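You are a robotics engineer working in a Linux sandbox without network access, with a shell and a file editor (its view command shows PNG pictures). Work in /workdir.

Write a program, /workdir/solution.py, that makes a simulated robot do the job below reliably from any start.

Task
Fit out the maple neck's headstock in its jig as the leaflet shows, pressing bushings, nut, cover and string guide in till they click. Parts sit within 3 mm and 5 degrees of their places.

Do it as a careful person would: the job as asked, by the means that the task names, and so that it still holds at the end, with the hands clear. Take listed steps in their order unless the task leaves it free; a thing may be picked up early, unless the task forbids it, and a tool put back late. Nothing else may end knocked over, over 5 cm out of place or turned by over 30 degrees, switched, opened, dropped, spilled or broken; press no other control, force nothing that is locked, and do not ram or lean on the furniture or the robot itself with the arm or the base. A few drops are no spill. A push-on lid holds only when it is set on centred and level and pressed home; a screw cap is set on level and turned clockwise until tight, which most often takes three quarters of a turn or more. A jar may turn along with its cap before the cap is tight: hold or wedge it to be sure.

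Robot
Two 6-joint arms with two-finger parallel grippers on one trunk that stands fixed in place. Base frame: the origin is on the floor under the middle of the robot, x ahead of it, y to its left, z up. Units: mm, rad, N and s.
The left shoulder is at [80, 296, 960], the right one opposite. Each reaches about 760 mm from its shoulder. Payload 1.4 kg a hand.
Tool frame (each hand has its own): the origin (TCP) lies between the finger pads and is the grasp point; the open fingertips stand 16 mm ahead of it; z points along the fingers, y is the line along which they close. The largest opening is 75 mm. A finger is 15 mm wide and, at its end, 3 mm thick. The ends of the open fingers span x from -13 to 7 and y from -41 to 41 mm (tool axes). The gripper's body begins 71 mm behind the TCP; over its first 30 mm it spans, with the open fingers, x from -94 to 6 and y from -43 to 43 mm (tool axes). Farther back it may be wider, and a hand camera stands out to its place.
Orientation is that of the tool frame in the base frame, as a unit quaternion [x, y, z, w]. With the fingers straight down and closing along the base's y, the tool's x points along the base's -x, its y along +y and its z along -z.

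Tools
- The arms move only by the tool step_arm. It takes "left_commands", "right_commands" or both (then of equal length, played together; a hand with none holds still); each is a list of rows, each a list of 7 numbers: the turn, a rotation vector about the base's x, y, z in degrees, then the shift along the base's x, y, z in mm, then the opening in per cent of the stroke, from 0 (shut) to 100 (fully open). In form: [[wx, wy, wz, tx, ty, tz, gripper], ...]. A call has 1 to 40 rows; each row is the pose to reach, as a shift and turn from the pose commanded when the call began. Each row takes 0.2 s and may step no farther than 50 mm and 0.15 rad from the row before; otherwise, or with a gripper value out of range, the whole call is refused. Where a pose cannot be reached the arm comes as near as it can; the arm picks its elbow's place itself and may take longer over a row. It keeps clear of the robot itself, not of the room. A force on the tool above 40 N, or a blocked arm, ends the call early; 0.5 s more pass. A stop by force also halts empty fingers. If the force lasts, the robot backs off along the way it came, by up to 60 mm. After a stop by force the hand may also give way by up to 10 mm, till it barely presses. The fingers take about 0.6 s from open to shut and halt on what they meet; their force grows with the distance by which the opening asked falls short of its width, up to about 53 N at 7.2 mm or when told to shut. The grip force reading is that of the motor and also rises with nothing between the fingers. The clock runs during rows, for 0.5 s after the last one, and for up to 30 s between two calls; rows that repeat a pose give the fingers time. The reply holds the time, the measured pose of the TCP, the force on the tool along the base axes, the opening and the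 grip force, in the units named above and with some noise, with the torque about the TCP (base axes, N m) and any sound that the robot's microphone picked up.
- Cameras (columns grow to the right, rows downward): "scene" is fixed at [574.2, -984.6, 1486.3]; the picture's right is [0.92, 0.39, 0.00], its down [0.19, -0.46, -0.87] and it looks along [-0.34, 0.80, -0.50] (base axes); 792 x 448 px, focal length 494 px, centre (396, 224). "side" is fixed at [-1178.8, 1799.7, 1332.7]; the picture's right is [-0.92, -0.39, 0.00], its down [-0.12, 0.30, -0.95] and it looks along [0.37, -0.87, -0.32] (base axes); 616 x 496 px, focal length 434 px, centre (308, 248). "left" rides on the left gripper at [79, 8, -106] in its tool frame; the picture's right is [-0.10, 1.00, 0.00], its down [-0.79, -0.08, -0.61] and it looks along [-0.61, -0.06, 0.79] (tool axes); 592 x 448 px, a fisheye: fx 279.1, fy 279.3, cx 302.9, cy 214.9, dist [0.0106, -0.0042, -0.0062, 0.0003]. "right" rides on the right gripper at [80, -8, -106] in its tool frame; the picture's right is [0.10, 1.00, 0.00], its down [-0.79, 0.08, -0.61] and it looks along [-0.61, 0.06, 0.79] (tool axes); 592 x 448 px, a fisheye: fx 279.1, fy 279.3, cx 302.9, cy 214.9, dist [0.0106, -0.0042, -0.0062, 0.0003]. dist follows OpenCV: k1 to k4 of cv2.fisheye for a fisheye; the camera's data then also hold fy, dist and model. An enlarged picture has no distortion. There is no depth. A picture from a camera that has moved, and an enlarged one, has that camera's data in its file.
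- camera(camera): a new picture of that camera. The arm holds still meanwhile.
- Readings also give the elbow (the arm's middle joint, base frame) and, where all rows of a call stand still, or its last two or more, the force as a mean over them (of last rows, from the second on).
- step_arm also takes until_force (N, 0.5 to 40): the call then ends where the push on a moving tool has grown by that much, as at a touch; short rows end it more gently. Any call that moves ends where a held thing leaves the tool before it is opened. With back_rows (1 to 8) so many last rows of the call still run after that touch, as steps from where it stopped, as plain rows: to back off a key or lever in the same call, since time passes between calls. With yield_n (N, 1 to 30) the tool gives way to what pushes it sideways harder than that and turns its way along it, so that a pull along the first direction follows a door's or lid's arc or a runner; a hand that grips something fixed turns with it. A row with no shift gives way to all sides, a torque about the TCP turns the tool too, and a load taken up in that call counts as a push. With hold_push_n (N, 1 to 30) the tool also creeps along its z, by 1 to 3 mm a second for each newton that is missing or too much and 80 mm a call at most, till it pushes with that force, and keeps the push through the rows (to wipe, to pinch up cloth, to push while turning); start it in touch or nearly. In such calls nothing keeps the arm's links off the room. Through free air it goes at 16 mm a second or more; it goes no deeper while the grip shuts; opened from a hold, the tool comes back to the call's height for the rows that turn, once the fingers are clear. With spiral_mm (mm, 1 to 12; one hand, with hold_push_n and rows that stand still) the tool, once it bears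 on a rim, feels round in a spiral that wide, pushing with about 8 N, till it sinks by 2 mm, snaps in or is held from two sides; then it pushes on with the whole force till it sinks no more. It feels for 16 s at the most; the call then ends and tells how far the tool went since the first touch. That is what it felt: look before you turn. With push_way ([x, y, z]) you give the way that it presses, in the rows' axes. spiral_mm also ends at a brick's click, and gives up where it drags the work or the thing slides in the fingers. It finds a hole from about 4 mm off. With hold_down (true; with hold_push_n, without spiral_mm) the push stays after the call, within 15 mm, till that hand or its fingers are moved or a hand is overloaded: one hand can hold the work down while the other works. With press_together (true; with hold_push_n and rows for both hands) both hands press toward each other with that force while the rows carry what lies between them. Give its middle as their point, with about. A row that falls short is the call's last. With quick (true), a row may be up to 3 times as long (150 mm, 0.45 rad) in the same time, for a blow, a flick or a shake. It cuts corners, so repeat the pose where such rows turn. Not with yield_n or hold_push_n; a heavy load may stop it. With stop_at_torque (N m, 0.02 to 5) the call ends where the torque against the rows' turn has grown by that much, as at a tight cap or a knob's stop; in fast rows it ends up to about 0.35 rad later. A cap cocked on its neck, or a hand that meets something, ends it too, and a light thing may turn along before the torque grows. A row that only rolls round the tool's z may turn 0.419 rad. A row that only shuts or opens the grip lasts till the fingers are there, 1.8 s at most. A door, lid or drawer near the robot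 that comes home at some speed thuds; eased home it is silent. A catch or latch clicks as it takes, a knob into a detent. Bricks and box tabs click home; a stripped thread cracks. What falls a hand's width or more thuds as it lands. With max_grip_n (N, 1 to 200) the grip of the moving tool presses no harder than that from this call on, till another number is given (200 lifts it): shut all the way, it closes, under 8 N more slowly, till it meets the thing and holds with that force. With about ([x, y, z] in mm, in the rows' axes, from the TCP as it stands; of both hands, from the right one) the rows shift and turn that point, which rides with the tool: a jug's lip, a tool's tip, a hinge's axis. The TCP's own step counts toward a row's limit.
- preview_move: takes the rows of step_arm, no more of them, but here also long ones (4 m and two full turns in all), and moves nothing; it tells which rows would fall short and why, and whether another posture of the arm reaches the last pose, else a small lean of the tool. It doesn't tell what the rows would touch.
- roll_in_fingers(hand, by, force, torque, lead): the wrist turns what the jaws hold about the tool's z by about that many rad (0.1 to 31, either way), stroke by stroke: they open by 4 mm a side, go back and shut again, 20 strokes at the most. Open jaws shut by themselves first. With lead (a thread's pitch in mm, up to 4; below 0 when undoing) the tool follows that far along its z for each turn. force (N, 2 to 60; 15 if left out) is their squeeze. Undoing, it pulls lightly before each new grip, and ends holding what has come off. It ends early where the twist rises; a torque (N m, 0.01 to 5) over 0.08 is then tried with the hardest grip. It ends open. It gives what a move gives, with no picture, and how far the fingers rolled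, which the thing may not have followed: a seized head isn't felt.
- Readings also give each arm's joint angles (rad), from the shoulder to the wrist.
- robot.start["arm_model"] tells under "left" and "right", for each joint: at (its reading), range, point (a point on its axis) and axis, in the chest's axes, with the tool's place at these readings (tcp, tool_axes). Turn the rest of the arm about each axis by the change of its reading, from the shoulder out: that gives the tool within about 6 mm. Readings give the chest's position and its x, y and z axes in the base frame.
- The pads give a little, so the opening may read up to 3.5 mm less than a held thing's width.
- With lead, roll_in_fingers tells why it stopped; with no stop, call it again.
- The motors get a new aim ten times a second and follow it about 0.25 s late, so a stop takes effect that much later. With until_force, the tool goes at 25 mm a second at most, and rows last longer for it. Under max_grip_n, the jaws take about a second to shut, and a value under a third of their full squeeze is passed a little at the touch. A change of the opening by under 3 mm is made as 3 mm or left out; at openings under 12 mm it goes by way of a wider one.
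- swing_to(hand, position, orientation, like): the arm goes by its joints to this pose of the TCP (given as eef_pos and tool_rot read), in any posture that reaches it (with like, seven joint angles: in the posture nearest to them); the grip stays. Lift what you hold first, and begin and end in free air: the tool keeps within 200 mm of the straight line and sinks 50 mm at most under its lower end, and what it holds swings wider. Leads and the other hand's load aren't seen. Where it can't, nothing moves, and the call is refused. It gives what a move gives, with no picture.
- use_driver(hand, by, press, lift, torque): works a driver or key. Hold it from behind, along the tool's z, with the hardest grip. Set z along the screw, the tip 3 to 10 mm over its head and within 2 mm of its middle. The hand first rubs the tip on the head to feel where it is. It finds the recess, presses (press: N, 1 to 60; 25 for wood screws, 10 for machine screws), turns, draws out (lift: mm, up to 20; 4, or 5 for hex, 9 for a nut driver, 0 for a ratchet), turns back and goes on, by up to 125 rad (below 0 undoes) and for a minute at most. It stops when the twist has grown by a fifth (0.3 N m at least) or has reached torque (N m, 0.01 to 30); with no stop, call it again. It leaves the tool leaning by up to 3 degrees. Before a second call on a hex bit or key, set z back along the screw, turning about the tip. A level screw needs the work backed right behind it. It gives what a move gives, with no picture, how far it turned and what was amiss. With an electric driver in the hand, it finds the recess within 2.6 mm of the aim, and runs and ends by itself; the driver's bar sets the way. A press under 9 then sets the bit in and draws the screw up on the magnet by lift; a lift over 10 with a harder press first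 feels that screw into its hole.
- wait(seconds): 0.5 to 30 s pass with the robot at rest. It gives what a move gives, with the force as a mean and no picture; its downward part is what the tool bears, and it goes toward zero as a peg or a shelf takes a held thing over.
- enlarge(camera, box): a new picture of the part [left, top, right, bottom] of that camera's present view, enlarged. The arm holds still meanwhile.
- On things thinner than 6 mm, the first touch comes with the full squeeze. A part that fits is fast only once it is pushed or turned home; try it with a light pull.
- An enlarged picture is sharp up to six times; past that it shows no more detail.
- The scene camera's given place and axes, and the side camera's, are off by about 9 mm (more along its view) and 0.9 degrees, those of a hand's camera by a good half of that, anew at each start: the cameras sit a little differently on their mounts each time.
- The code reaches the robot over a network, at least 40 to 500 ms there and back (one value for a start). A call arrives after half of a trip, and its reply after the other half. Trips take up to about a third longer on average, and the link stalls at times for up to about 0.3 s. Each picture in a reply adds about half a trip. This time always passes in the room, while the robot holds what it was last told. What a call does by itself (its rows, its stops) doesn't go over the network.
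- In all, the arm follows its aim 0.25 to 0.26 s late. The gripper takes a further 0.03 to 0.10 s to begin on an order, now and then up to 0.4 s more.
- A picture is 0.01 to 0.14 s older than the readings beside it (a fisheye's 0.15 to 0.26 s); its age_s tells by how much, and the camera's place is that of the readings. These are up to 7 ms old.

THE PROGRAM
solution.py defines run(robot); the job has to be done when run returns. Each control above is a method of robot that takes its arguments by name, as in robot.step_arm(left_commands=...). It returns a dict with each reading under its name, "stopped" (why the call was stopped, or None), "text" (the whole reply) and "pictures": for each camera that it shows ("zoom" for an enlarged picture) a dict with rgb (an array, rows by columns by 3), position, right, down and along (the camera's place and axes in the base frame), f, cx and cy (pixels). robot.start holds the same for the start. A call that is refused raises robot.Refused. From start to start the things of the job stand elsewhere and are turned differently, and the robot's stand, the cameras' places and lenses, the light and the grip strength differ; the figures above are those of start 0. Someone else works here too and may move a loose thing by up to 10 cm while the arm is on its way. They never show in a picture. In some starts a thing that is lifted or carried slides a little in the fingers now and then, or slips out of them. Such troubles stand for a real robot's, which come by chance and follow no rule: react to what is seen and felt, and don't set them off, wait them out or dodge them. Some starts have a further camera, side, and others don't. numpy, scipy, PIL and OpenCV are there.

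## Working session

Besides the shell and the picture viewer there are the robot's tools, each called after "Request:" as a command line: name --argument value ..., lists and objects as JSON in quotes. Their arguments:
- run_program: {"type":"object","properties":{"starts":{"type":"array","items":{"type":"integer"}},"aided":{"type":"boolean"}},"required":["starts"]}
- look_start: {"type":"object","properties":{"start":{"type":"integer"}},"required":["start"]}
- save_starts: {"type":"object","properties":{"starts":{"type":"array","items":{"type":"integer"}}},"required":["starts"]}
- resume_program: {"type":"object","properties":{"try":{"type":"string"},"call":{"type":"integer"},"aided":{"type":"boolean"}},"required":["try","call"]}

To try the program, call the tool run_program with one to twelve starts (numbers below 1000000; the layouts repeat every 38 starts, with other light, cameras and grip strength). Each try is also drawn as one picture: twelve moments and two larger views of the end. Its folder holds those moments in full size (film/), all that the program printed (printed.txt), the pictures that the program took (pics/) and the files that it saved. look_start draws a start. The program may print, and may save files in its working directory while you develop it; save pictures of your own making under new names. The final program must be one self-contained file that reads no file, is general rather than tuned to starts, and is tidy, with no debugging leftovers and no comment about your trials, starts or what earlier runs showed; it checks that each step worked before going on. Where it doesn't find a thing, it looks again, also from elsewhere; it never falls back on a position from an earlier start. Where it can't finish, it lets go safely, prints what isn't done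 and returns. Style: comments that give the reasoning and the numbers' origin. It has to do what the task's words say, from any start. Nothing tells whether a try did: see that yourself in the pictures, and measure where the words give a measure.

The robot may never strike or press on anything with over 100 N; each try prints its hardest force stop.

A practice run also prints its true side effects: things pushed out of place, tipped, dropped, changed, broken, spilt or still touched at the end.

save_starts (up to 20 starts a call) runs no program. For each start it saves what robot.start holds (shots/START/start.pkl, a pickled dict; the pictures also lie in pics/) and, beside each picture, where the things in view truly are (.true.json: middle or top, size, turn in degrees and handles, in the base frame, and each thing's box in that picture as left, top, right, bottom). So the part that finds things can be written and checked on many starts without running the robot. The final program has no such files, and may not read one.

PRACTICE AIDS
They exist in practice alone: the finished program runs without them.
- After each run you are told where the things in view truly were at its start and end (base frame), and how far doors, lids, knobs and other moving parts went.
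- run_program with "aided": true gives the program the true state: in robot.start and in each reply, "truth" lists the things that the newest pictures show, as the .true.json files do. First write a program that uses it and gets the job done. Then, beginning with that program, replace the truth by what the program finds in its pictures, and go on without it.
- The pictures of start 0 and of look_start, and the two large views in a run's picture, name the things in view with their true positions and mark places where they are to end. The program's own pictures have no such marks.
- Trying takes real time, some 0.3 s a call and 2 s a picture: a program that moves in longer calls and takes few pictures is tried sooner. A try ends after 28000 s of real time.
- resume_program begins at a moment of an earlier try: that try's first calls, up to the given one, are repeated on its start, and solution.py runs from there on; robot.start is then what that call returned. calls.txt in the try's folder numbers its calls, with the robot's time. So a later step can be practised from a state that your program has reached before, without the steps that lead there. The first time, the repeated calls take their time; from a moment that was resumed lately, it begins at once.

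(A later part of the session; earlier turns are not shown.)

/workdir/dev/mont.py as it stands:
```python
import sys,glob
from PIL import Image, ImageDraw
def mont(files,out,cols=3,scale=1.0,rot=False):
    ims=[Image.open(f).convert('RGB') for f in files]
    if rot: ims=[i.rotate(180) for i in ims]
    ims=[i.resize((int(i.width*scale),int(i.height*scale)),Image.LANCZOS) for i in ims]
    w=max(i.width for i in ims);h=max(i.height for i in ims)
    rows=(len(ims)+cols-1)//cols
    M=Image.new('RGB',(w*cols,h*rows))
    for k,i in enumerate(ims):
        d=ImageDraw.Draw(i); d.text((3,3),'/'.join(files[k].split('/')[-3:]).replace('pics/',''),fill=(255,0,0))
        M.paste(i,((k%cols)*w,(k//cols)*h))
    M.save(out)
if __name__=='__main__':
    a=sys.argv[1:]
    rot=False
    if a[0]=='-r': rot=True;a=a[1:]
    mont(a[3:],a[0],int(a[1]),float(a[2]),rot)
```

Request:
run_program --starts '[0]' --aided true

```text
start 0: the program ran to its end; ended at 15 s after 35 calls; force stops 0; side effects: none; picture: runs/006_start0/film.png
truly, at the start (base frame, mm): fretted maple neck middle [406.0, 137.0, 753.0], turned -90.0 degrees; gold machine head middle [500.0, 94.0, 760.0], turned -75.0 degrees; gold machine head middle [508.0, 4.0, 760.0], turned -113.0 degrees; gold machine head middle [575.0, -28.0, 760.0], turned 179.0 degrees; gold machine head middle [534.0, -140.0, 760.0], turned -105.0 degrees; gold machine head middle [704.0, -242.0, 760.0], turned -175.0 degrees; gold machine head middle [530.0, -186.0, 760.0], turned 97.0 degrees; gold bushing middle [537.0, 444.0, 757.0], turned -85.0 degrees; gold bushing middle [525.0, 413.0, 757.0], turned -90.0 degrees; gold bushing middle [525.0, 376.0, 757.0], turned -90.0 degrees; gold bushing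 middle [535.0, 343.0, 757.0], turned -84.0 degrees; gold bushing middle [523.0, 311.0, 757.0], turned -77.0 degrees; gold bushing middle [514.0, 262.0, 757.0], turned -92.0 degrees; truss rod cover middle [525.0, 215.0, 753.0], turned -90.0 degrees; silver string guide middle [525.0, 173.0, 753.0], turned -90.0 degrees; white string nut middle [525.0, 137.0, 757.0], turned -90.0 degrees
truly, at the end (base frame, mm): fretted maple neck middle [406.0, 137.0, 753.0], turned -90.0 degrees; gold machine head middle [500.0, 94.0, 760.0], turned -75.0 degrees; gold machine head middle [508.0, 4.0, 760.0], turned -113.0 degrees; gold machine head middle [575.0, -28.0, 760.0], turned 179.0 degrees; gold machine head middle [534.0, -140.0, 760.0], turned -105.0 degrees; gold machine head middle [704.0, -242.0, 760.0], turned -175.0 degrees; gold machine head middle [530.0, -186.0, 760.0], turned 97.0 degrees; gold bushing middle [537.0, 444.0, 757.0], turned -85.0 degrees; gold bushing middle [525.0, 413.0, 757.0], turned -90.0 degrees; gold bushing middle [525.0, 376.0, 757.0], turned -90.0 degrees; gold bushing middle [523.0, 311.0, 757.0], turned -77.0 degrees; gold bushing middle [514.0, 262.0, 757.0], turned -92.0 degrees; truss rod cover middle [494.0, 216.0, 746.0], turned -90.0 degrees; white string nut middle [467.0, 137.0, 743.0], turned -137.0 degrees; yellow lead middle [611.0, -395.0, 743.0]; blue lead middle [696.0, -395.0, 743.0]

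[555, 330, 800] [552.7, 330.9, 799.3] [-0.005, 0.985, 0.004, 0.17]

[555, 175, 800] [554.4, 166.8, 805.1] [0.008, 0.984, -0.007, 0.179]

[500, 175, 790] [505.3, 173.4, 791.3] [-0.001, 0.903, -0.004, 0.429]

[640, 420, 830] [641.6, 421.7, 842.0] [-0.005, 0.962, 0.008, 0.272]

[347, 240, 1000] [344.6, 238.0, 1000.1] [0.002, 1.0, -0.005, -0.014]

[440, -110, 810] [438.5, -107.1, 811.4] [-0.007, 1.0, 0.003, 0.003]

[550, -160, 820] [547.5, -158.7, 822.2] [0.004, 0.985, 0.005, 0.172]

[650, -140, 820] [647.8, -142.0, 824.2] [0.005, 0.941, 0.004, 0.34]
time_s: 13.4
left_eef_pos: [345.3, 238.3, 998.9]
left_tool_rot: [0.002, 1.0, -0.005, -0.012]
left_contact_force: [6.3, -1.3, 2.2]
left_moment: [-0.07, 0.12, 0.01]
left_width: 74.9
left_grasp_force: 0.1
left_joint angles: [0.178, 0.265, 0.0, 1.452, 1.447, 1.555, 0.175]
left_elbow: [148.0, 284.1, 1215.1]
right_eef_pos: [648.0, -142.1, 833.9]
right_tool_rot: [0.004, 0.942, 0.004, 0.336]
right_contact_force: [0.2, -0.1, -1.9]
right_moment: [0.14, -0.1, -0.02]
right_width: 74.9
right_grasp_force: 0.0
right_joint angles: [0.295, 1.031, 0.0, 0.965, 0.48, 1.752, 0.241]
right_elbow: [296.0, -228.3, 1094.9]
right joints allow a turn about the tool's z of: [1.745, -2.269]
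chest position: [0.1, 0.1, 960.2]
chest axes: [[1.0, 0.0, 0.0], [0.0, 1.0, 0.0], [0.0, 0.0, 1.0]] dict_keys([])
time_s: 14.5
left_eef_pos: [345.3, 238.3, 998.9]
left_tool_rot: [0.002, 1.0, -0.005, -0.012]
left_contact_force: [5.1, -0.3, 2.2]
left_mean force: [5.16, -0.7, 2.52]
left_moment: [-0.05, 0.1, -0.03]
left_width: 74.9
left_grasp_force: 0.1
left_joint angles: [0.178, 0.265, 0.0, 1.452, 1.447, 1.555, 0.175]
left_elbow: [148.0, 284.1, 1215.1]
right_eef_pos: [648.1, -141.9, 833.8]
right_tool_rot: [0.004, 0.942, 0.004, 0.336]
right_contact_force: [-5.2, -2.1, -0.8]
right_mean force: [-3.87, -1.77, -1.65]
right_moment: [0.1, -0.01, 0.0]
right_width: 74.9
right_grasp_force: 0.1
right_joint angles: [0.295, 1.031, 0.0, 0.965, 0.48, 1.752, 0.241]
right_elbow: [296.0, -228.3, 1094.9]
chest position: [0.1, 0.1, 960.2]
chest axes: [[1.0, 0.0, 0.0], [0.0, 1.0, 0.0], [0.0, 0.0, 1.0]] dict_keys([])
```

```bash
cd /workdir; d=$(ls -d runs/* | tail -1); cat $d/printed.txt; ls $d/pics/*png
```

```text
[555, 330, 800] [552.7, 330.9, 799.3] [-0.005, 0.985, 0.004, 0.17]

[555, 175, 800] [554.4, 166.8, 805.1] [0.008, 0.984, -0.007, 0.179]

[500, 175, 790] [505.3, 173.4, 791.3] [-0.001, 0.903, -0.004, 0.429]

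[640, 420, 830] [641.6, 421.7, 842.0] [-0.005, 0.962, 0.008, 0.272]

[347, 240, 1000] [344.6, 238.0, 1000.1] [0.002, 1.0, -0.005, -0.014]

[440, -110, 810] [438.5, -107.1, 811.4] [-0.007, 1.0, 0.003, 0.003]

[550, -160, 820] [547.5, -158.7, 822.2] [0.004, 0.985, 0.005, 0.172]

[650, -140, 820] [647.8, -142.0, 824.2] [0.005, 0.941, 0.004, 0.34]
time_s: 13.4
left_eef_pos: [345.3, 238.3, 998.9]
left_tool_rot: [0.002, 1.0, -0.005, -0.012]
left_contact_force: [6.3, -1.3, 2.2]
left_moment: [-0.07, 0.12, 0.01]
left_width: 74.9
left_grasp_force: 0.1
left_joint angles: [0.178, 0.265, 0.0, 1.452, 1.447, 1.555, 0.175]
left_elbow: [148.0, 284.1, 1215.1]
right_eef_pos: [648.0, -142.1, 833.9]
right_tool_rot: [0.004, 0.942, 0.004, 0.336]
right_contact_force: [0.2, -0.1, -1.9]
right_moment: [0.14, -0.1, -0.02]
right_width: 74.9
right_grasp_force: 0.0
right_joint angles: [0.295, 1.031, 0.0, 0.965, 0.48, 1.752, 0.241]
right_elbow: [296.0, -228.3, 1094.9]
right joints allow a turn about the tool's z of: [1.745, -2.269]
chest position: [0.1, 0.1, 960.2]
chest axes: [[1.0, 0.0, 0.0], [0.0, 1.0, 0.0], [0.0, 0.0, 1.0]] dict_keys([])
time_s: 14.5
left_eef_pos: [345.3, 238.3, 998.9]
left_tool_rot: [0.002, 1.0, -0.005, -0.012]
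left_contact_force: [5.1, -0.3, 2.2]
left_mean force: [5.16, -0.7, 2.52]
left_moment: [-0.05, 0.1, -0.03]
left_width: 74.9
left_grasp_force: 0.1
left_joint angles: [0.178, 0.265, 0.0, 1.452, 1.447, 1.555, 0.175]
left_elbow: [148.0, 284.1, 1215.1]
right_eef_pos: [648.1, -141.9, 833.8]
right_tool_rot: [0.004, 0.942, 0.004, 0.336]
right_contact_force: [-5.2, -2.1, -0.8]
right_mean force: [-3.87, -1.77, -1.65]
right_moment: [0.1, -0.01, 0.0]
right_width: 74.9
right_grasp_force: 0.1
right_joint angles: [0.295, 1.031, 0.0, 0.965, 0.48, 1.752, 0.241]
right_elbow: [296.0, -228.3, 1094.9]
chest position: [0.1, 0.1, 960.2]
chest axes: [[1.0, 0.0, 0.0], [0.0, 1.0, 0.0], [0.0, 0.0, 1.0]] dict_keys([])
runs/006_start0/pics/000_left.png
runs/006_start0/pics/000_right.png
runs/006_start0/pics/000_scene.png
runs/006_start0/pics/000_side.png
runs/006_start0/pics/002_left.png
runs/006_start0/pics/003_zoom.png
runs/006_start0/pics/004_zoom.png
runs/006_start0/pics/005_zoom.png
runs/006_start0/pics/007_left.png
runs/006_start0/pics/008_zoom.png
runs/006_start0/pics/009_zoom.png
runs/006_start0/pics/010_zoom.png
runs/006_start0/pics/012_left.png
runs/006_start0/pics/013_zoom.png
runs/006_start0/pics/014_zoom.png
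runs/006_start0/pics/015_zoom.png
runs/006_start0/pics/016_zoom.png
runs/006_start0/pics/019_left.png
runs/006_start0/pics/020_zoom.png
runs/006_start0/pics/022_left.png
runs/006_start0/pics/024_right.png
runs/006_start0/pics/025_zoom.png
runs/006_start0/pics/026_zoom.png
runs/006_start0/pics/028_zoom.png
runs/006_start0/pics/030_right.png
runs/006_start0/pics/031_zoom.png
runs/006_start0/pics/032_zoom.png
runs/006_start0/pics/034_right.png
runs/006_start0/pics/035_zoom.png
```

```bash
cd /workdir; d=runs/006_start0/pics; python3 dev/mont.py v/a.png 4 0.8 $d/00[2-9]*.png $d/01[0-6]*.png;  python3 dev/mont.py v/b.png 4 0.8 $d/019*.png $d/02*.png $d/03*.png
```

```text
(no output)
```

View /workdir/v/a.png

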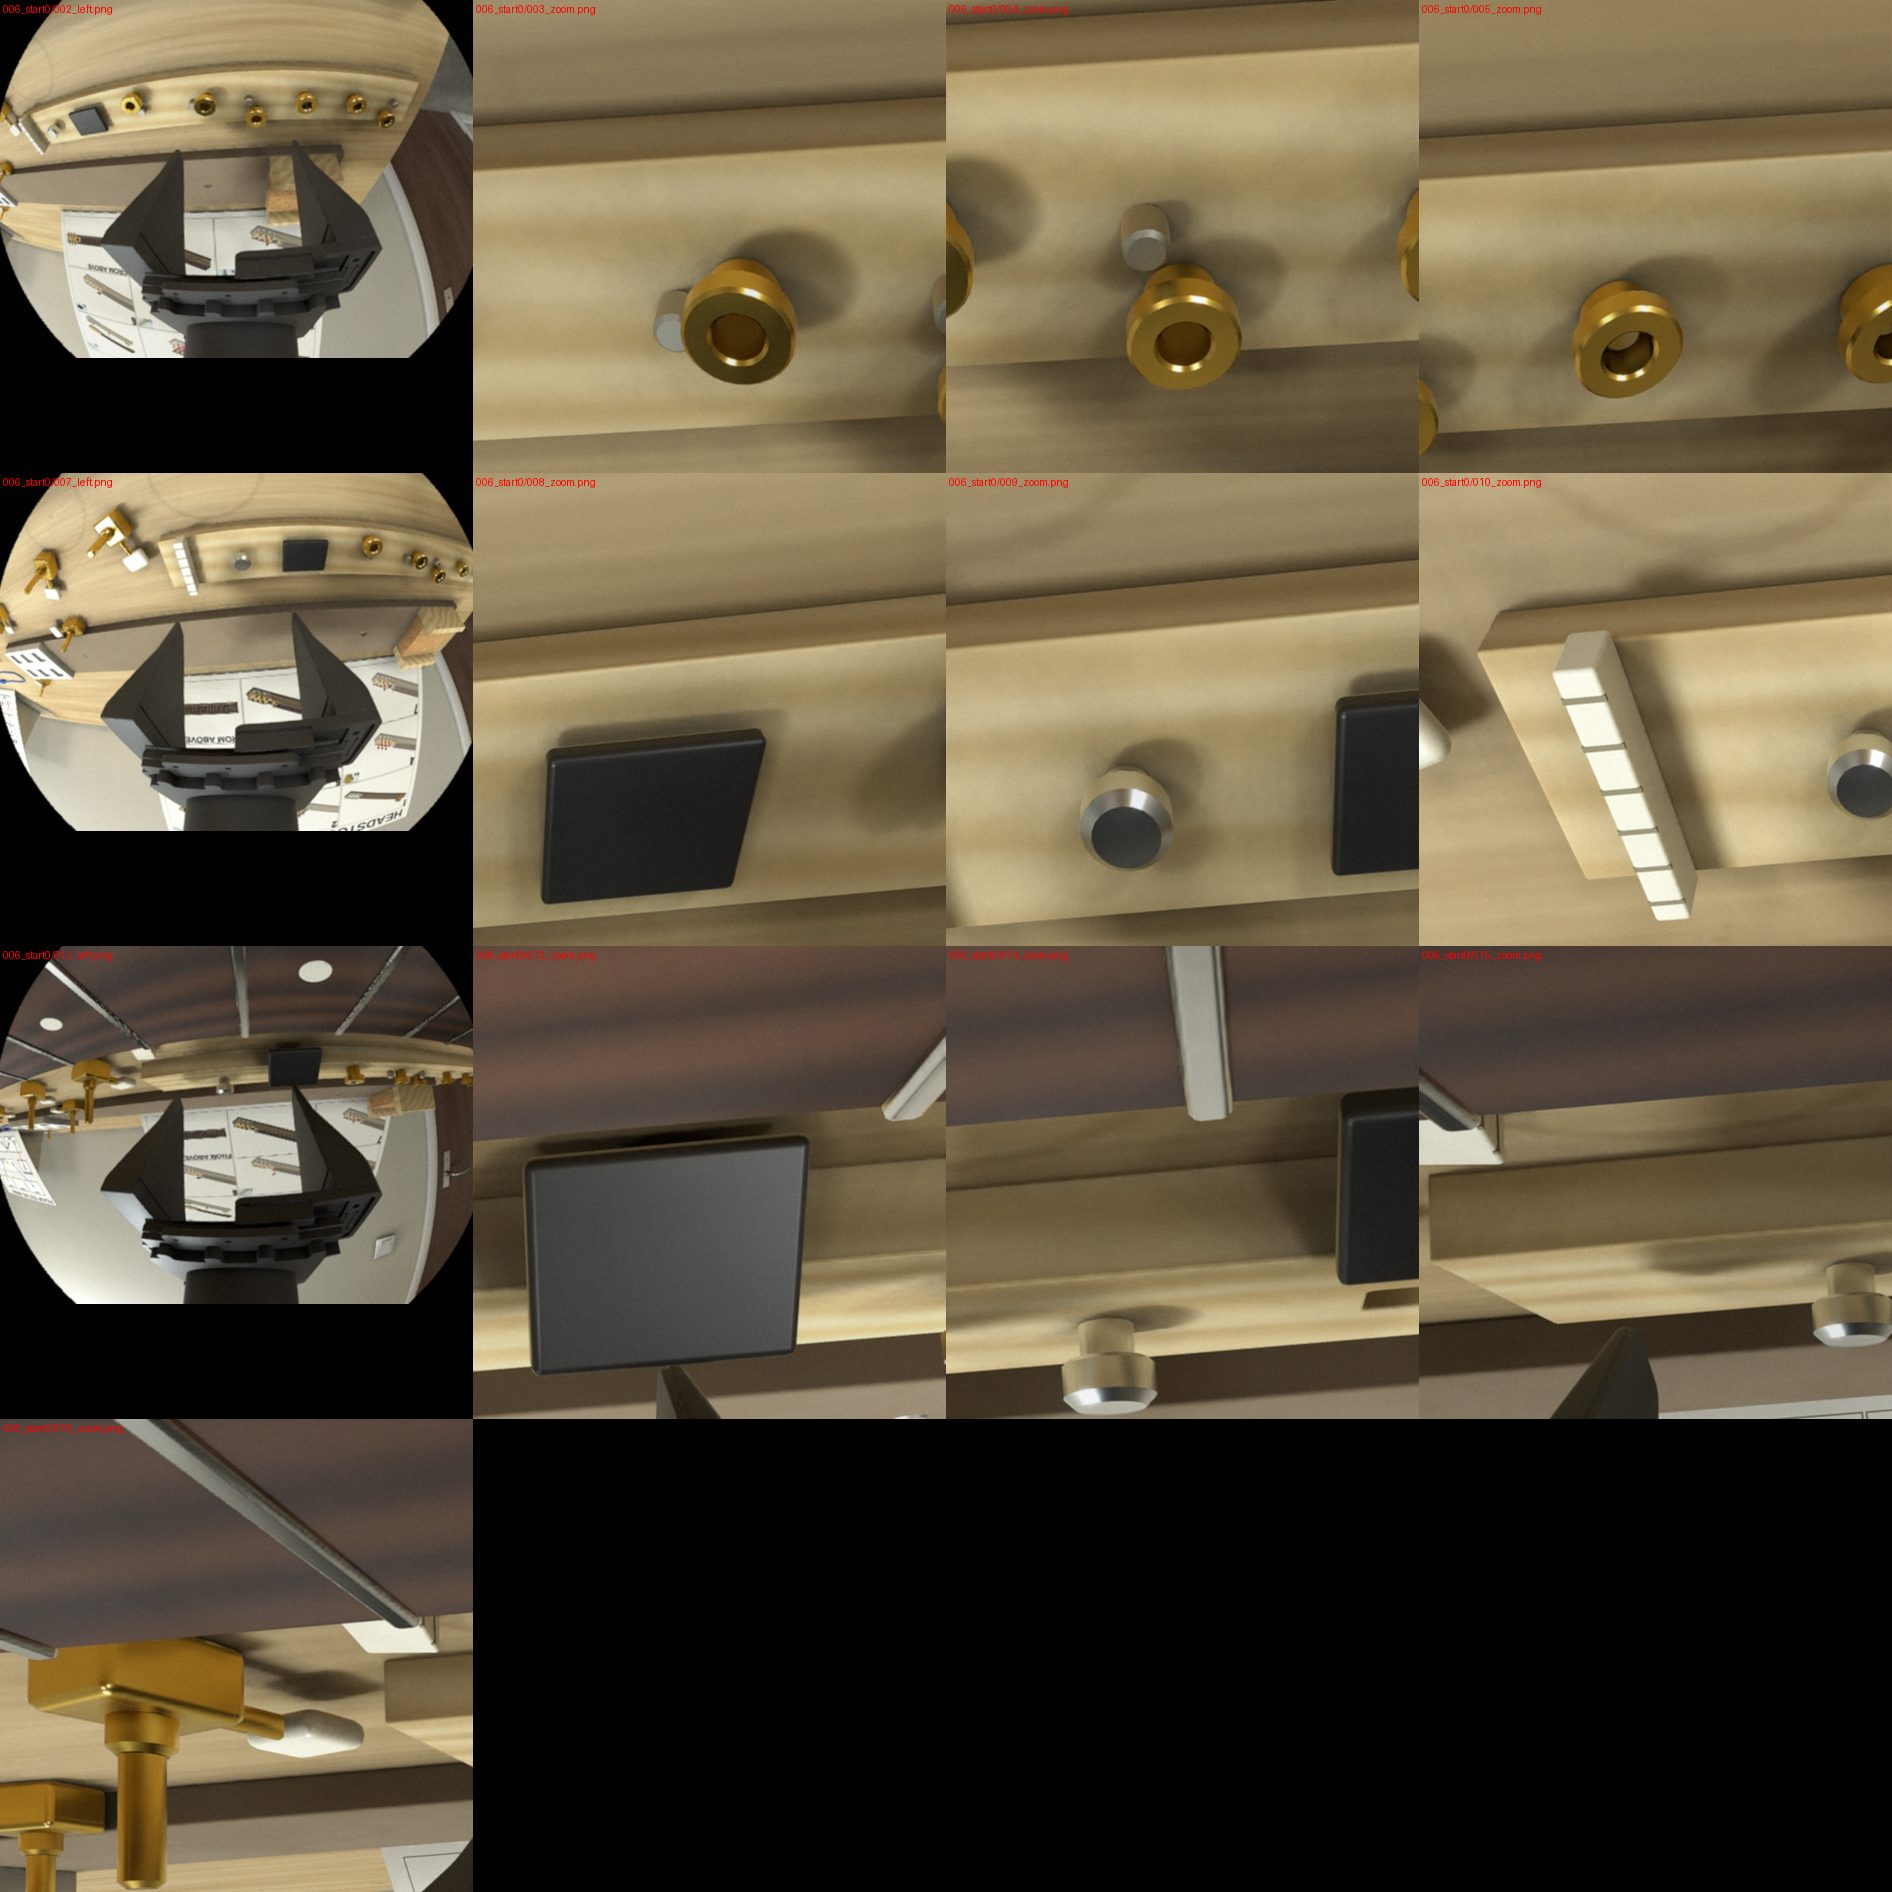

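View /workdir/v/b.png

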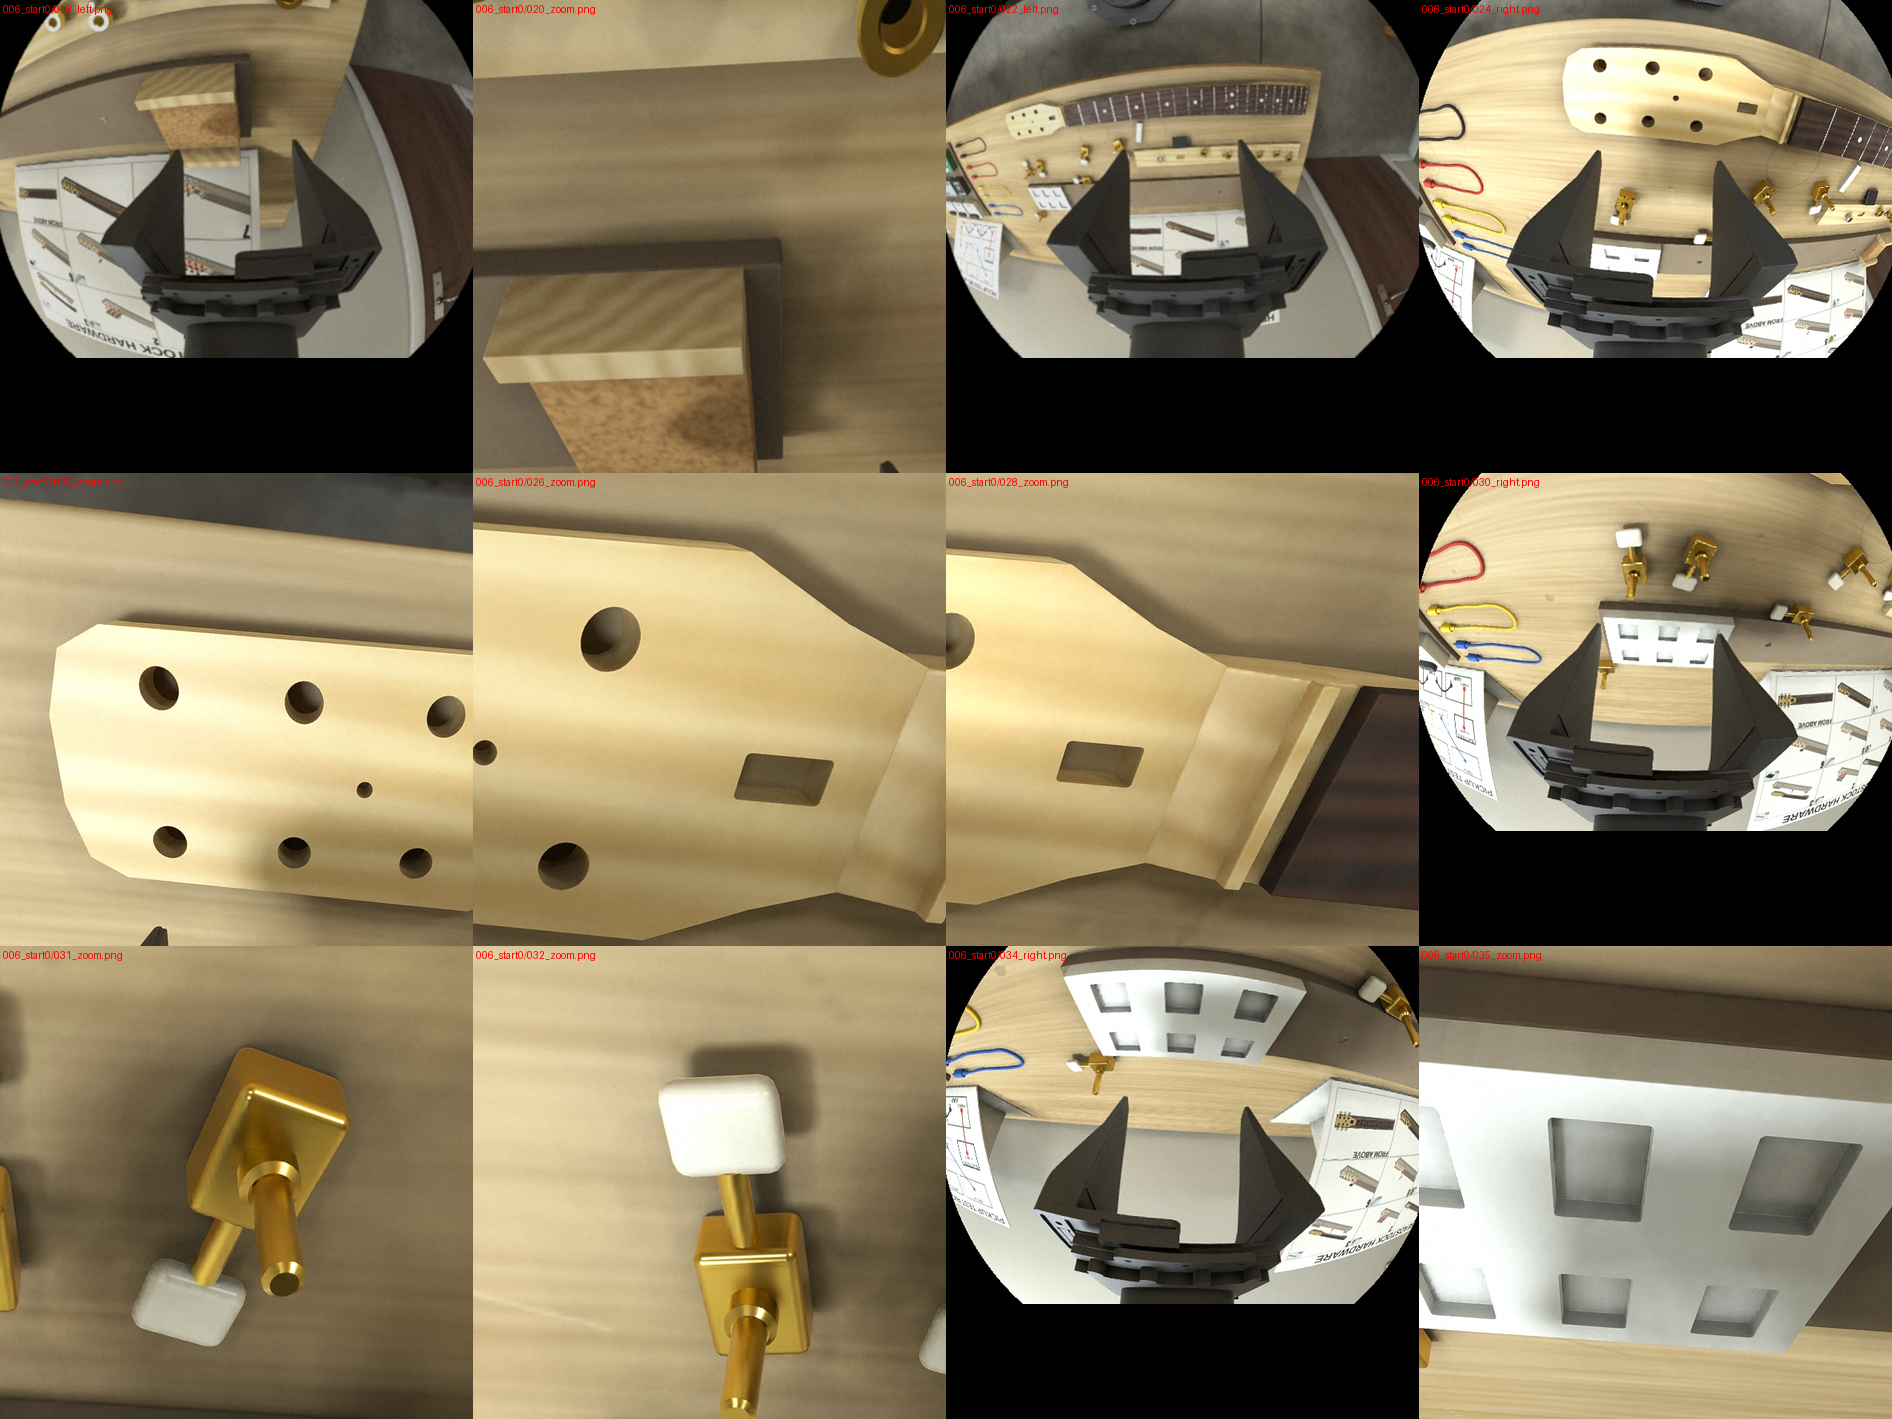

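```bash
cd /workdir; cat > dev/base.py <<'EOF'
import numpy as np, pickle, time
from scipy.spatial.transform import Rotation as R
exec_kin=None
def rotv(a,t):
    a=np.asarray(a,float);K=np.array([[0,-a[2],a[1]],[a[2],0,-a[0]],[-a[1],a[0],0]])
    return np.eye(3)+np.sin(t)*K+(1-np.cos(t))*K@K
class Kin:
    def __init__(s,st,hand):
        m=st['arm_model'][hand]; k=[0,1,3,4,5,6]
        s.at=np.array(m['at'])[k]; s.rng=np.array(m['range'])[k]
        C=np.array(st['chest axes']).T; c=np.array(st['chest position'])
        C=np.eye(3)
        s.pt=np.array(m['point'])[k]@C.T+c; s.ax=np.array(m['axis'])[k]@C.T
        s.ax/=np.linalg.norm(s.ax,axis=1)[:,None]
        s.p=C@m['tcp']+c; s.R=R.from_matrix(C@np.array(m['tool_axes']).T).as_matrix()
    def fk(s,q,full=False):
        M=np.eye(3);t=np.zeros(3);P=[];A=[]
        for i in range(6):
            P.append(M@s.pt[i]+t);A.append(M@s.ax[i])
            Q=rotv(s.ax[i],q[i]-s.at[i]); t=t+M@(s.pt[i]-Q@s.pt[i]); M=M@Q
        if full: return M@s.p+t,M@s.R,np.array(P),np.array(A)
        return M@s.p+t,M@s.R
    def ik(s,p,Rm,q0=None,margin=0.0):
        q=np.array(s.at if q0 is None else q0,float)
        for it in range(60):
            pp,RR,P,A=s.fk(q,True)
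            e=np.r_[p-pp,200*R.from_matrix(Rm@RR.T).as_rotvec()]
            if np.linalg.norm(e)<0.01: break
            J=np.vstack([np.cross(A,pp-P).T,200*A.T])
            d=np.linalg.solve(J.T@J+25*np.eye(6),J.T@e)
            d*=min(1,0.4/np.abs(d).max())
            q=np.clip(q+d,s.rng[:,0]+margin,s.rng[:,1]-margin)
        return q,np.linalg.norm(e)
def ori(tilt,yaw=0,side=0):
    return (R.from_euler('z',yaw,degrees=True)*R.from_euler('x',side,degrees=True)*R.from_euler('y',-tilt,degrees=True)*R.from_quat([0,1,0,0])).as_matrix()
def proj(c,P):
    d=np.array(P,float)-c['position']
    x,y,z=d@c['right'],d@c['down'],d@c['along']
    if 'dist' not in c: return c['cx']+c['f']*x/z,c['cy']+c['f']*y/z
    r=np.hypot(x,y);t=np.arctan2(r,z);k=c['dist']
    td=t*(1+k[0]*t**2+k[1]*t**4+k[2]*t**6+k[3]*t**8)
    return c['cx']+c['f']*td*x/r,c['cy']+c['fy']*td*y/r
LOG=[]
class Arm:
    def __init__(s,robot,h):
        s.robot=robot;s.h=h;s.K=Kin(robot.start,h);s.g=100;s.r=robot.start
        s.cp=np.array(s.r[h+'_eef_pos']);s.cR=R.from_quat(s.r[h+'_tool_rot']).as_matrix()
    def swing(s,p,Rm):
        s.r=s.robot.swing_to(hand=s.h,position=[float(v) for v in p],orientation=list(R.from_matrix(Rm).as_quat()))
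        s.cp=np.array(p,float);s.cR=Rm; s.log('swing')
    def log(s,tag):
        LOG.append(dict(tag=tag,h=s.h,cp=s.cp.copy(),cR=s.cR.copy(),r={k:v for k,v in s.r.items() if k!='pictures'}))
    def rows(s,poses,tag='',**kw):
        rows=[list(np.degrees(R.from_matrix(Rm@s.cR.T).as_rotvec()))+list(p-s.cp)+[s.g] for p,Rm in poses]
        s.r=s.robot.step_arm(**{s.h+'_commands':[[float(v) for v in r] for r in rows]},**kw)
        s.cp,s.cR=np.array(poses[-1][0],float),poses[-1][1]; s.log(tag)
        return s.r
    def line(s,p,Rm,step=30,hold=1,tag='',**kw):
        p=np.array(p,float);w=R.from_matrix(Rm@s.cR.T).as_rotvec()
        n=int(max(np.linalg.norm(p-s.cp)/step,np.linalg.norm(w)/0.12))+1
        return s.rows([(s.cp+(p-s.cp)*k/n,R.from_rotvec(w*k/n).as_matrix()@s.cR) for k in list(range(1,n+1))+[n]*hold],tag,**kw)
    def pic(s,box=None):
        if box is None: r=s.robot.camera(camera=s.h);c=r['pictures'][s.h]
        else: r=s.robot.enlarge(camera=s.h,box=[float(b) for b in box]);c=r['pictures']['zoom']
        LOG.append(dict(tag='pic',h=s.h,cp=s.cp.copy(),cR=s.cR.copy(),r={k:v for k,v in s.r.items() if k!='pictures'},pic=c,keys=list(r)))
        return c
def dump(robot):
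    pickle.dump((robot.start,LOG),open('log.pkl','wb'))
EOF
cat > dev/e1.py <<'EOF'
def run(robot):
    A=Arm(robot,'right')
    for p0,R0 in (([560,-170,860],ori(25)),([400,-250,860],ori(15))):
        A.swing(p0,R0)
        q0,e=A.K.ik(np.array(p0,float),R0)
        for j in range(6):
            amp=[0.03,0.03,0.03,0.08,0.08,0.08][j]
            for f in list(np.linspace(0,1,6)[1:])+list(np.linspace(1,-1,11)[1:])+list(np.linspace(-1,0,6)[1:]):
                q=q0.copy();q[j]+=amp*f
                A.rows([A.K.fk(q)]*2,tag='j%d'%j)
    dump(robot)
EOF
cat dev/base.py dev/e1.py > solution.py
```

```text
(no output)
```

Request:
run_program --starts '[0,1]' --aided true

```text
start 0: the program ran to its end; ended at 238 s after 242 calls; force stops 0; side effects: none; picture: runs/007_start0/film.png
truly, at the start (base frame, mm): fretted maple neck middle [406.0, 137.0, 753.0], turned -90.0 degrees; gold machine head middle [500.0, 94.0, 760.0], turned -75.0 degrees; gold machine head middle [508.0, 4.0, 760.0], turned -113.0 degrees; gold machine head middle [575.0, -28.0, 760.0], turned 179.0 degrees; gold machine head middle [534.0, -140.0, 760.0], turned -105.0 degrees; gold machine head middle [704.0, -242.0, 760.0], turned -175.0 degrees; gold machine head middle [530.0, -186.0, 760.0], turned 97.0 degrees; gold bushing middle [537.0, 444.0, 757.0], turned -85.0 degrees; gold bushing middle [525.0, 413.0, 757.0], turned -90.0 degrees; gold bushing middle [525.0, 376.0, 757.0], turned -90.0 degrees; gold bushing middle [535.0, 343.0, 757.0], turned -84.0 degrees; gold bushing middle [523.0, 311.0, 757.0], turned -77.0 degrees; gold bushing middle [514.0, 262.0, 757.0], turned -92.0 degrees; truss rod cover middle [525.0, 215.0, 753.0], turned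 -90.0 degrees; silver string guide middle [525.0, 173.0, 753.0], turned -90.0 degrees; white string nut middle [525.0, 137.0, 757.0], turned -90.0 degrees
truly, at the end (base frame, mm): fretted maple neck middle [406.0, 137.0, 753.0], turned -90.0 degrees; gold machine head middle [500.0, 94.0, 760.0], turned -75.0 degrees; gold machine head middle [508.0, 4.0, 760.0], turned -113.0 degrees; gold machine head middle [575.0, -28.0, 760.0], turned 179.0 degrees; gold machine head middle [534.0, -140.0, 760.0], turned -105.0 degrees; gold machine head middle [704.0, -242.0, 760.0], turned -175.0 degrees; gold machine head middle [530.0, -186.0, 760.0], turned 97.0 degrees; gold bushing middle [537.0, 444.0, 757.0], turned -85.0 degrees; gold bushing middle [525.0, 413.0, 757.0], turned -90.0 degrees; gold bushing middle [525.0, 376.0, 757.0], turned -90.0 degrees; gold bushing middle [535.0, 343.0, 757.0], turned -84.0 degrees; gold bushing middle [523.0, 311.0, 757.0], turned -77.0 degrees; gold bushing middle [514.0, 262.0, 757.0], turned -92.0 degrees; truss rod cover middle [525.0, 215.0, 753.0], turned -90.0 degrees; silver string guide middle [525.0, 173.0, 753.0], turned -90.0 degrees; white string nut middle [525.0, 137.0, 757.0], turned -90.0 degrees

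start 1: the program ran to its end; ended at 315 s after 242 calls; force stops 0; side effects: none; picture: runs/007_start1/film.png
truly, at the start (base frame, mm): fretted maple neck middle [375.0, -33.0, 753.0], turned -88.0 degrees; gold machine head middle [459.0, -73.0, 760.0], turned 143.0 degrees; gold machine head middle [493.0, -153.0, 760.0], turned -99.0 degrees; gold machine head middle [466.0, -207.0, 760.0], turned -97.0 degrees; gold machine head middle [499.0, -258.0, 760.0], turned -122.0 degrees; gold machine head middle [639.0, -431.0, 760.0], turned 34.0 degrees; gold machine head middle [481.0, -359.0, 760.0], turned -99.0 degrees; gold bushing middle [465.0, 310.0, 757.0], turned -96.0 degrees; gold bushing middle [464.0, 259.0, 757.0], turned -92.0 degrees; gold bushing middle [483.0, 220.0, 757.0], turned 16.0 degrees; gold bushing middle [475.0, 189.0, 757.0], turned -90.0 degrees; gold bushing middle [463.0, 145.0, 757.0], turned -84.0 degrees; gold bushing middle [475.0, 115.0, 757.0], turned -90.0 degrees; truss rod cover middle [475.0, 65.0, 753.0], turned -90.0 degrees; silver string guide middle [475.0, 23.0, 753.0], turned -90.0 degrees
truly, at the end (base frame, mm): fretted maple neck middle [375.0, -33.0, 753.0], turned -88.0 degrees; gold machine head middle [459.0, -73.0, 760.0], turned 143.0 degrees; gold machine head middle [493.0, -153.0, 760.0], turned -99.0 degrees; gold machine head middle [466.0, -207.0, 760.0], turned -97.0 degrees; gold machine head middle [499.0, -258.0, 760.0], turned -122.0 degrees; gold machine head middle [639.0, -431.0, 760.0], turned 34.0 degrees; gold machine head middle [481.0, -359.0, 760.0], turned -99.0 degrees; gold bushing middle [465.0, 310.0, 757.0], turned -96.0 degrees; gold bushing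 middle [464.0, 259.0, 757.0], turned -92.0 degrees; gold bushing middle [483.0, 220.0, 757.0], turned 16.0 degrees; gold bushing middle [475.0, 189.0, 757.0], turned -90.0 degrees; gold bushing middle [463.0, 145.0, 757.0], turned -84.0 degrees; gold bushing middle [475.0, 115.0, 757.0], turned -90.0 degrees; truss rod cover middle [475.0, 65.0, 753.0], turned -90.0 degrees; silver string guide middle [475.0, 23.0, 753.0], turned -90.0 degrees; white string nut middle [475.0, -13.0, 757.0], turned -90.0 degrees
```

```bash
cd /workdir; ls runs/*/ | tail -20
```

```text
printed.txt
solution.py

runs/007_start0/:
calls.txt
film
film.png
log.pkl
pics
printed.txt
solution.py

runs/007_start1/:
calls.txt
film
film.png
log.pkl
pics
printed.txt
solution.py
```

```bash
cd /workdir; cat > dev/a1.py <<'EOF'
import sys; sys.path.insert(0,'dev')
from base import *
np.set_printoptions(precision=1,suppress=True,linewidth=170)
for run in sys.argv[1:]:
    st,L=pickle.load(open(run+'/log.pkl','rb'))
    K=Kin(st,'right');q=None
    last=None
    for i,l in enumerate(L):
        r=l['r'];qr=np.array(r['right_joint angles'])[[0,1,3,4,5,6]]
        qc,e=K.ik(l['cp'],l['cR'],qr)
        p,Rm=K.fk(qr)
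        Rr=R.from_quat(r['right_tool_rot']).as_matrix()
        if l['tag']=='swing': print('swing',qc*1000,'fk err',p-r['right_eef_pos'],np.degrees(R.from_matrix(Rm@Rr.T).as_rotvec()),(qr-qc)*1000);q0=qc;continue
        j=int(l['tag'][1])
        if l['tag']!=last: print();print(l['tag'],end=' ');last=l['tag']
        print('%.0f:%.0f'%((qc-q0)[j]*1000,(qr-qc)[j]*1000),end=' ')
    print()
    print(L[5]['r']['text'])
EOF
python3 dev/a1.py runs/007_start0 runs/007_start1
```

```text
swing [ 270.1  798.8 1202.3  718.2 1683.7  245.8] fk err [ 0.1 -0.7  0.5] [ 0.  -0.  -0.2] [ 8.9 -9.8  1.7  2.8 -4.7 -2.8]

j0 6:2 12:-1 18:-4 24:-6 30:-7 24:-3 18:2 12:4 6:3 -0:4 -6:3 -12:4 -18:5 -24:4 -30:4 -24:-0 -18:-2 -12:-5 -6:-4 -0:-5 
j1 6:-13 12:-19 18:-14 24:-15 30:-17 24:-11 18:-5 12:1 6:5 -0:11 -6:17 -12:23 -18:27 -24:21 -30:23 -24:16 -18:11 -12:5 -6:-1 -0:-7 
j2 6:-7 12:-10 18:-7 24:-1 30:-0 24:6 18:2 12:8 6:10 0:8 -6:10 -12:6 -18:10 -24:-3 -30:3 -24:-3 -18:1 -12:-1 -6:-6 0:-6 
j3 16:-8 32:-10 48:-12 64:-14 80:-13 64:3 48:9 32:2 16:10 -0:8 -16:15 -32:17 -48:9 -64:9 -80:11 -64:-1 -48:-12 -32:-9 -16:-9 -0:-8 
j4 16:-12 32:-11 48:-13 64:-15 80:-10 64:4 48:10 32:15 16:14 0:12 -16:13 -32:11 -48:12 -64:10 -80:10 -64:-4 -48:-8 -32:-13 -16:-10 -0:-15 
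j5 16:-11 32:-11 48:-8 64:-6 80:-8 64:6 48:8 32:10 16:7 0:9 -16:7 -32:11 -48:10 -64:12 -80:9 -64:0 -48:-6 -32:-8 -16:-10 -0:-7 swing [ 146.2  295.  1964.3  623.2 1608.4  141.3] fk err [0.  0.1 0.2] [ 0.  0. -0.] [ 3.8 14.  -6.3  4.8  7.6  5.7]

j0 6:-0 12:-1 18:-5 24:-2 30:-1 24:3 18:5 12:6 6:7 -0:8 -6:7 -12:6 -18:6 -24:7 -30:6 -24:2 -18:-1 -12:-3 -6:-2 -0:-3 
j1 6:4 12:0 18:-6 24:-12 30:-9 24:-5 18:1 12:7 6:13 -0:17 -6:15 -12:17 -18:23 -24:17 -30:23 -24:17 -18:11 -12:5 -6:-1 -0:-5 
j2 6:-3 12:-4 18:-5 24:-7 30:-3 24:2 18:6 12:10 6:7 0:5 -6:7 -12:8 -18:9 -24:6 -30:9 -24:4 -18:-2 -12:-6 -6:-10 0:-4 
j3 16:-5 32:-6 48:-8 64:-8 80:-8 64:6 48:4 32:10 16:9 0:7 -16:9 -32:11 -48:13 -64:12 -80:14 -64:1 -48:-6 -32:-10 -16:-7 -0:-9 
j4 16:-6 32:-10 48:-8 64:-14 80:-12 64:4 48:11 32:11 16:11 -0:10 -16:10 -32:9 -48:7 -64:8 -80:10 -64:-5 -48:-8 -32:-9 -16:-5 -0:-15 
j5 16:-3 32:-12 48:-11 64:-11 80:-12 64:4 48:8 32:9 16:9 -0:11 -16:15 -32:10 -48:8 -64:12 -80:9 -64:-0 -48:-6 -32:-8 -16:-5 -0:-5 
time_s: 6.2
left_eef_pos: [347.5, 240.9, 1007.5]
left_tool_rot: [0.001, 1.0, -0.004, 0.012]
left_contact_force: [0.6, -1.0, 0.1]
left_moment: [-0.02, 0.01, 0.01]
left_width: 74.9
left_grasp_force: 0.0
left_joint angles: [0.175, 0.229, 0.0, 1.456, 1.431, 1.566, 0.173]
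left_elbow: [138.9, 286.0, 1217.1]
right_eef_pos: [556.9, -157.0, 863.8]
right_tool_rot: [-0.013, 0.976, 0.006, 0.219]
right_contact_force: [-3.5, -0.4, -0.1]
right_moment: [-0.01, -0.01, 0.01]
right_width: 74.9
right_grasp_force: 0.0
right_joint angles: [0.293, 0.791, 0.0, 1.201, 0.721, 1.677, 0.244]
right_elbow: [258.9, -240.2, 1145.9]
right joints allow a turn about the tool's z of: [1.745, -2.269]
chest position: [0.1, 0.1, 960.2]
chest axes: [[1.0, 0.0, 0.0], [0.0, 1.0, 0.0], [0.0, 0.0, 1.0]]
swing [ 270.1  798.5 1201.8  718.9 1683.8  245.9] fk err [-0.  -0.1 -0.6] [-0.  0.  0.] [ 1.9 -9.5  6.2  2.1 -9.8  7.1]

j0 6:-4 12:-1 18:-2 24:-8 30:-5 24:-3 18:2 12:2 6:2 -0:2 -6:1 -12:2 -18:3 -24:4 -30:4 -24:2 -18:-2 -12:-3 -6:-4 -0:-1 
j1 6:-12 12:-11 18:-17 24:-16 30:-16 24:-9 18:-3 12:3 6:8 -0:10 -6:16 -12:19 -18:18 -24:24 -30:23 -24:17 -18:11 -12:5 -6:-1 -0:-7 
j2 6:0 12:1 18:-2 24:-3 30:4 24:8 18:5 12:4 6:10 0:9 -6:1 -12:2 -18:8 -24:9 -30:10 -24:4 -18:-2 -12:-3 -6:3 0:-1 
j3 16:-11 32:-14 48:-18 64:-12 80:-12 64:-1 48:10 32:12 16:10 -0:12 -16:9 -32:13 -48:11 -64:12 -80:19 -64:3 -48:-8 -32:-8 -16:-7 -0:-5 
j4 16:-14 32:-16 48:-11 64:-13 80:-13 64:1 48:8 32:7 16:16 -0:11 -16:11 -32:13 -48:12 -64:12 -80:12 -64:-2 -48:-13 -32:-17 -16:-13 -0:-8 
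j5 16:-9 32:-7 48:-11 64:-8 80:-8 64:4 48:6 32:8 16:5 0:9 -16:7 -32:9 -48:8 -64:10 -80:9 -64:-2 -48:-6 -32:-8 -16:-7 -0:-7 swing [ 146.2  294.8 1963.5  624.1 1608.5  141.4] fk err [-0.1 -0.   0.1] [-0.  0.  0.] [ 3.8 12.2 -6.5  9.9 11.5  8.6]

j0 6:-0 12:-3 18:-5 24:-6 30:-1 24:1 18:4 12:4 6:5 0:2 -6:3 -12:6 -18:6 -24:7 -30:3 -24:-2 -18:-4 -12:-3 -6:-4 0:-1 
j1 6:3 12:-2 18:-8 24:-10 30:-9 24:-3 18:3 12:9 6:13 -0:14 -6:16 -12:17 -18:18 -24:17 -30:18 -24:12 -18:7 -12:1 -6:-5 -0:-11 
j2 6:-2 12:-6 18:-9 24:-6 30:-12 24:-6 18:-0 12:4 6:5 0:9 -6:13 -12:16 -18:12 -24:9 -30:10 -24:3 -18:-2 -12:-1 -6:-4 0:-6 
j3 16:-12 32:-7 48:-14 64:-9 80:-15 64:1 48:12 32:18 16:14 -0:11 -16:12 -32:7 -48:14 -64:16 -80:15 -64:-0 -48:-5 -32:-13 -16:-11 -0:-10 
j4 16:-3 32:-15 48:-10 64:-14 80:-11 64:2 48:11 32:9 16:15 0:10 -16:12 -32:11 -48:11 -64:11 -80:13 -64:-1 -48:-12 -32:-14 -16:-7 0:-11 
j5 16:-5 32:-9 48:-6 64:-6 80:-5 64:4 48:8 32:9 16:9 0:9 -16:6 -32:8 -48:6 -64:7 -80:7 -64:-5 -48:-13 -32:-10 -16:-5 0:-12 
time_s: 7.8
left_eef_pos: [310.4, 131.0, 971.9]
left_tool_rot: [0.0, 1.0, 0.0, 0.009]
left_contact_force: [0.6, -1.2, -0.4]
left_moment: [0.03, -0.04, 0.01]
left_width: 74.9
left_grasp_force: 0.0
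left_joint angles: [0.525, 0.243, 0.0, 1.581, 1.302, 1.58, 0.525]
left_elbow: [131.8, 258.1, 1216.0]
right_eef_pos: [556.2, -156.3, 863.9]
right_tool_rot: [-0.011, 0.976, 0.007, 0.218]
right_contact_force: [-3.4, -1.3, -0.8]
right_moment: [0.04, 0.01, -0.01]
right_width: 74.9
right_grasp_force: 0.1
right_joint angles: [0.295, 0.791, 0.0, 1.201, 0.723, 1.676, 0.25]
right_elbow: [259.0, -239.8, 1145.9]
right joints allow a turn about the tool's z of: [1.745, -2.269]
chest position: [0.1, 0.0, 960.1]
chest axes: [[1.0, 0.0, 0.0], [0.0, 1.0, 0.0], [0.0, 0.0, 1.0]]
```

```bash
cd /workdir; cat > dev/e1.py <<'EOF'
def run(robot):
    A=Arm(robot,'right')
    for p0,R0 in (([560,-170,860],ori(25)),):
        A.swing(p0,R0)
        q0,e=A.K.ik(np.array(p0,float),R0)
        for j in range(4):
            amp=[0.02,0.04,0.03,0.04,0.08,0.08][j]
            for f in list(np.linspace(0,1,21)[1:])+list(np.linspace(1,-1,41)[1:])+list(np.linspace(-1,0,6)[1:]):
                q=q0.copy();q[j]+=amp*f
                A.rows([A.K.fk(q)],tag='j%d'%j)
        for k in range(10):
            A.r=robot.wait(seconds=2);A.log('w')
    dump(robot)
EOF
cat dev/base.py dev/e1.py > solution.py; cat > dev/a1.py <<'EOF'
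import sys; sys.path.insert(0,'dev')
from base import *
np.set_printoptions(precision=1,suppress=True,linewidth=170)
def qread(K,r,h='right'):
    q=np.array(r[h+'_joint angles'])[[0,1,3,4,5,6]]
    p,Rm,P,A=K.fk(q,True)
    J=np.vstack([np.cross(A,p-P).T/0.08,np.eye(6)/0.0004])
    return q+np.linalg.lstsq(J,np.r_[(r[h+'_eef_pos']-p)/0.08,np.zeros(6)],rcond=None)[0]
if __name__=='__main__':
  for run in sys.argv[1:]:
    st,L=pickle.load(open(run+'/log.pkl','rb'))
    K=Kin(st,'right');q=None
    last=None
    for i,l in enumerate(L):
        r=l['r'];qr=np.array(r['right_joint angles'])[[0,1,3,4,5,6]]
        qc,e=K.ik(l['cp'],l['cR'],qr)
        if l['tag']=='swing': q0=qc;continue
        if l['tag']=='w': print(r['right_eef_pos'],qr*1000,r['right_mean force']);continue
        j=int(l['tag'][1])
        if l['tag']!=last: print();print(l['tag'],end=' ');last=l['tag']
        print('%.0f:%.0f'%((qc-q0)[j]*1000,(qr-q0)[j]*1000),end=' ')
    print()
    for l in L[85:125]: print(l['r']['right_eef_pos'],l['r']['right_joint angles'],l['r']['right_contact_force'])
EOF
```

```text
(no output)
```

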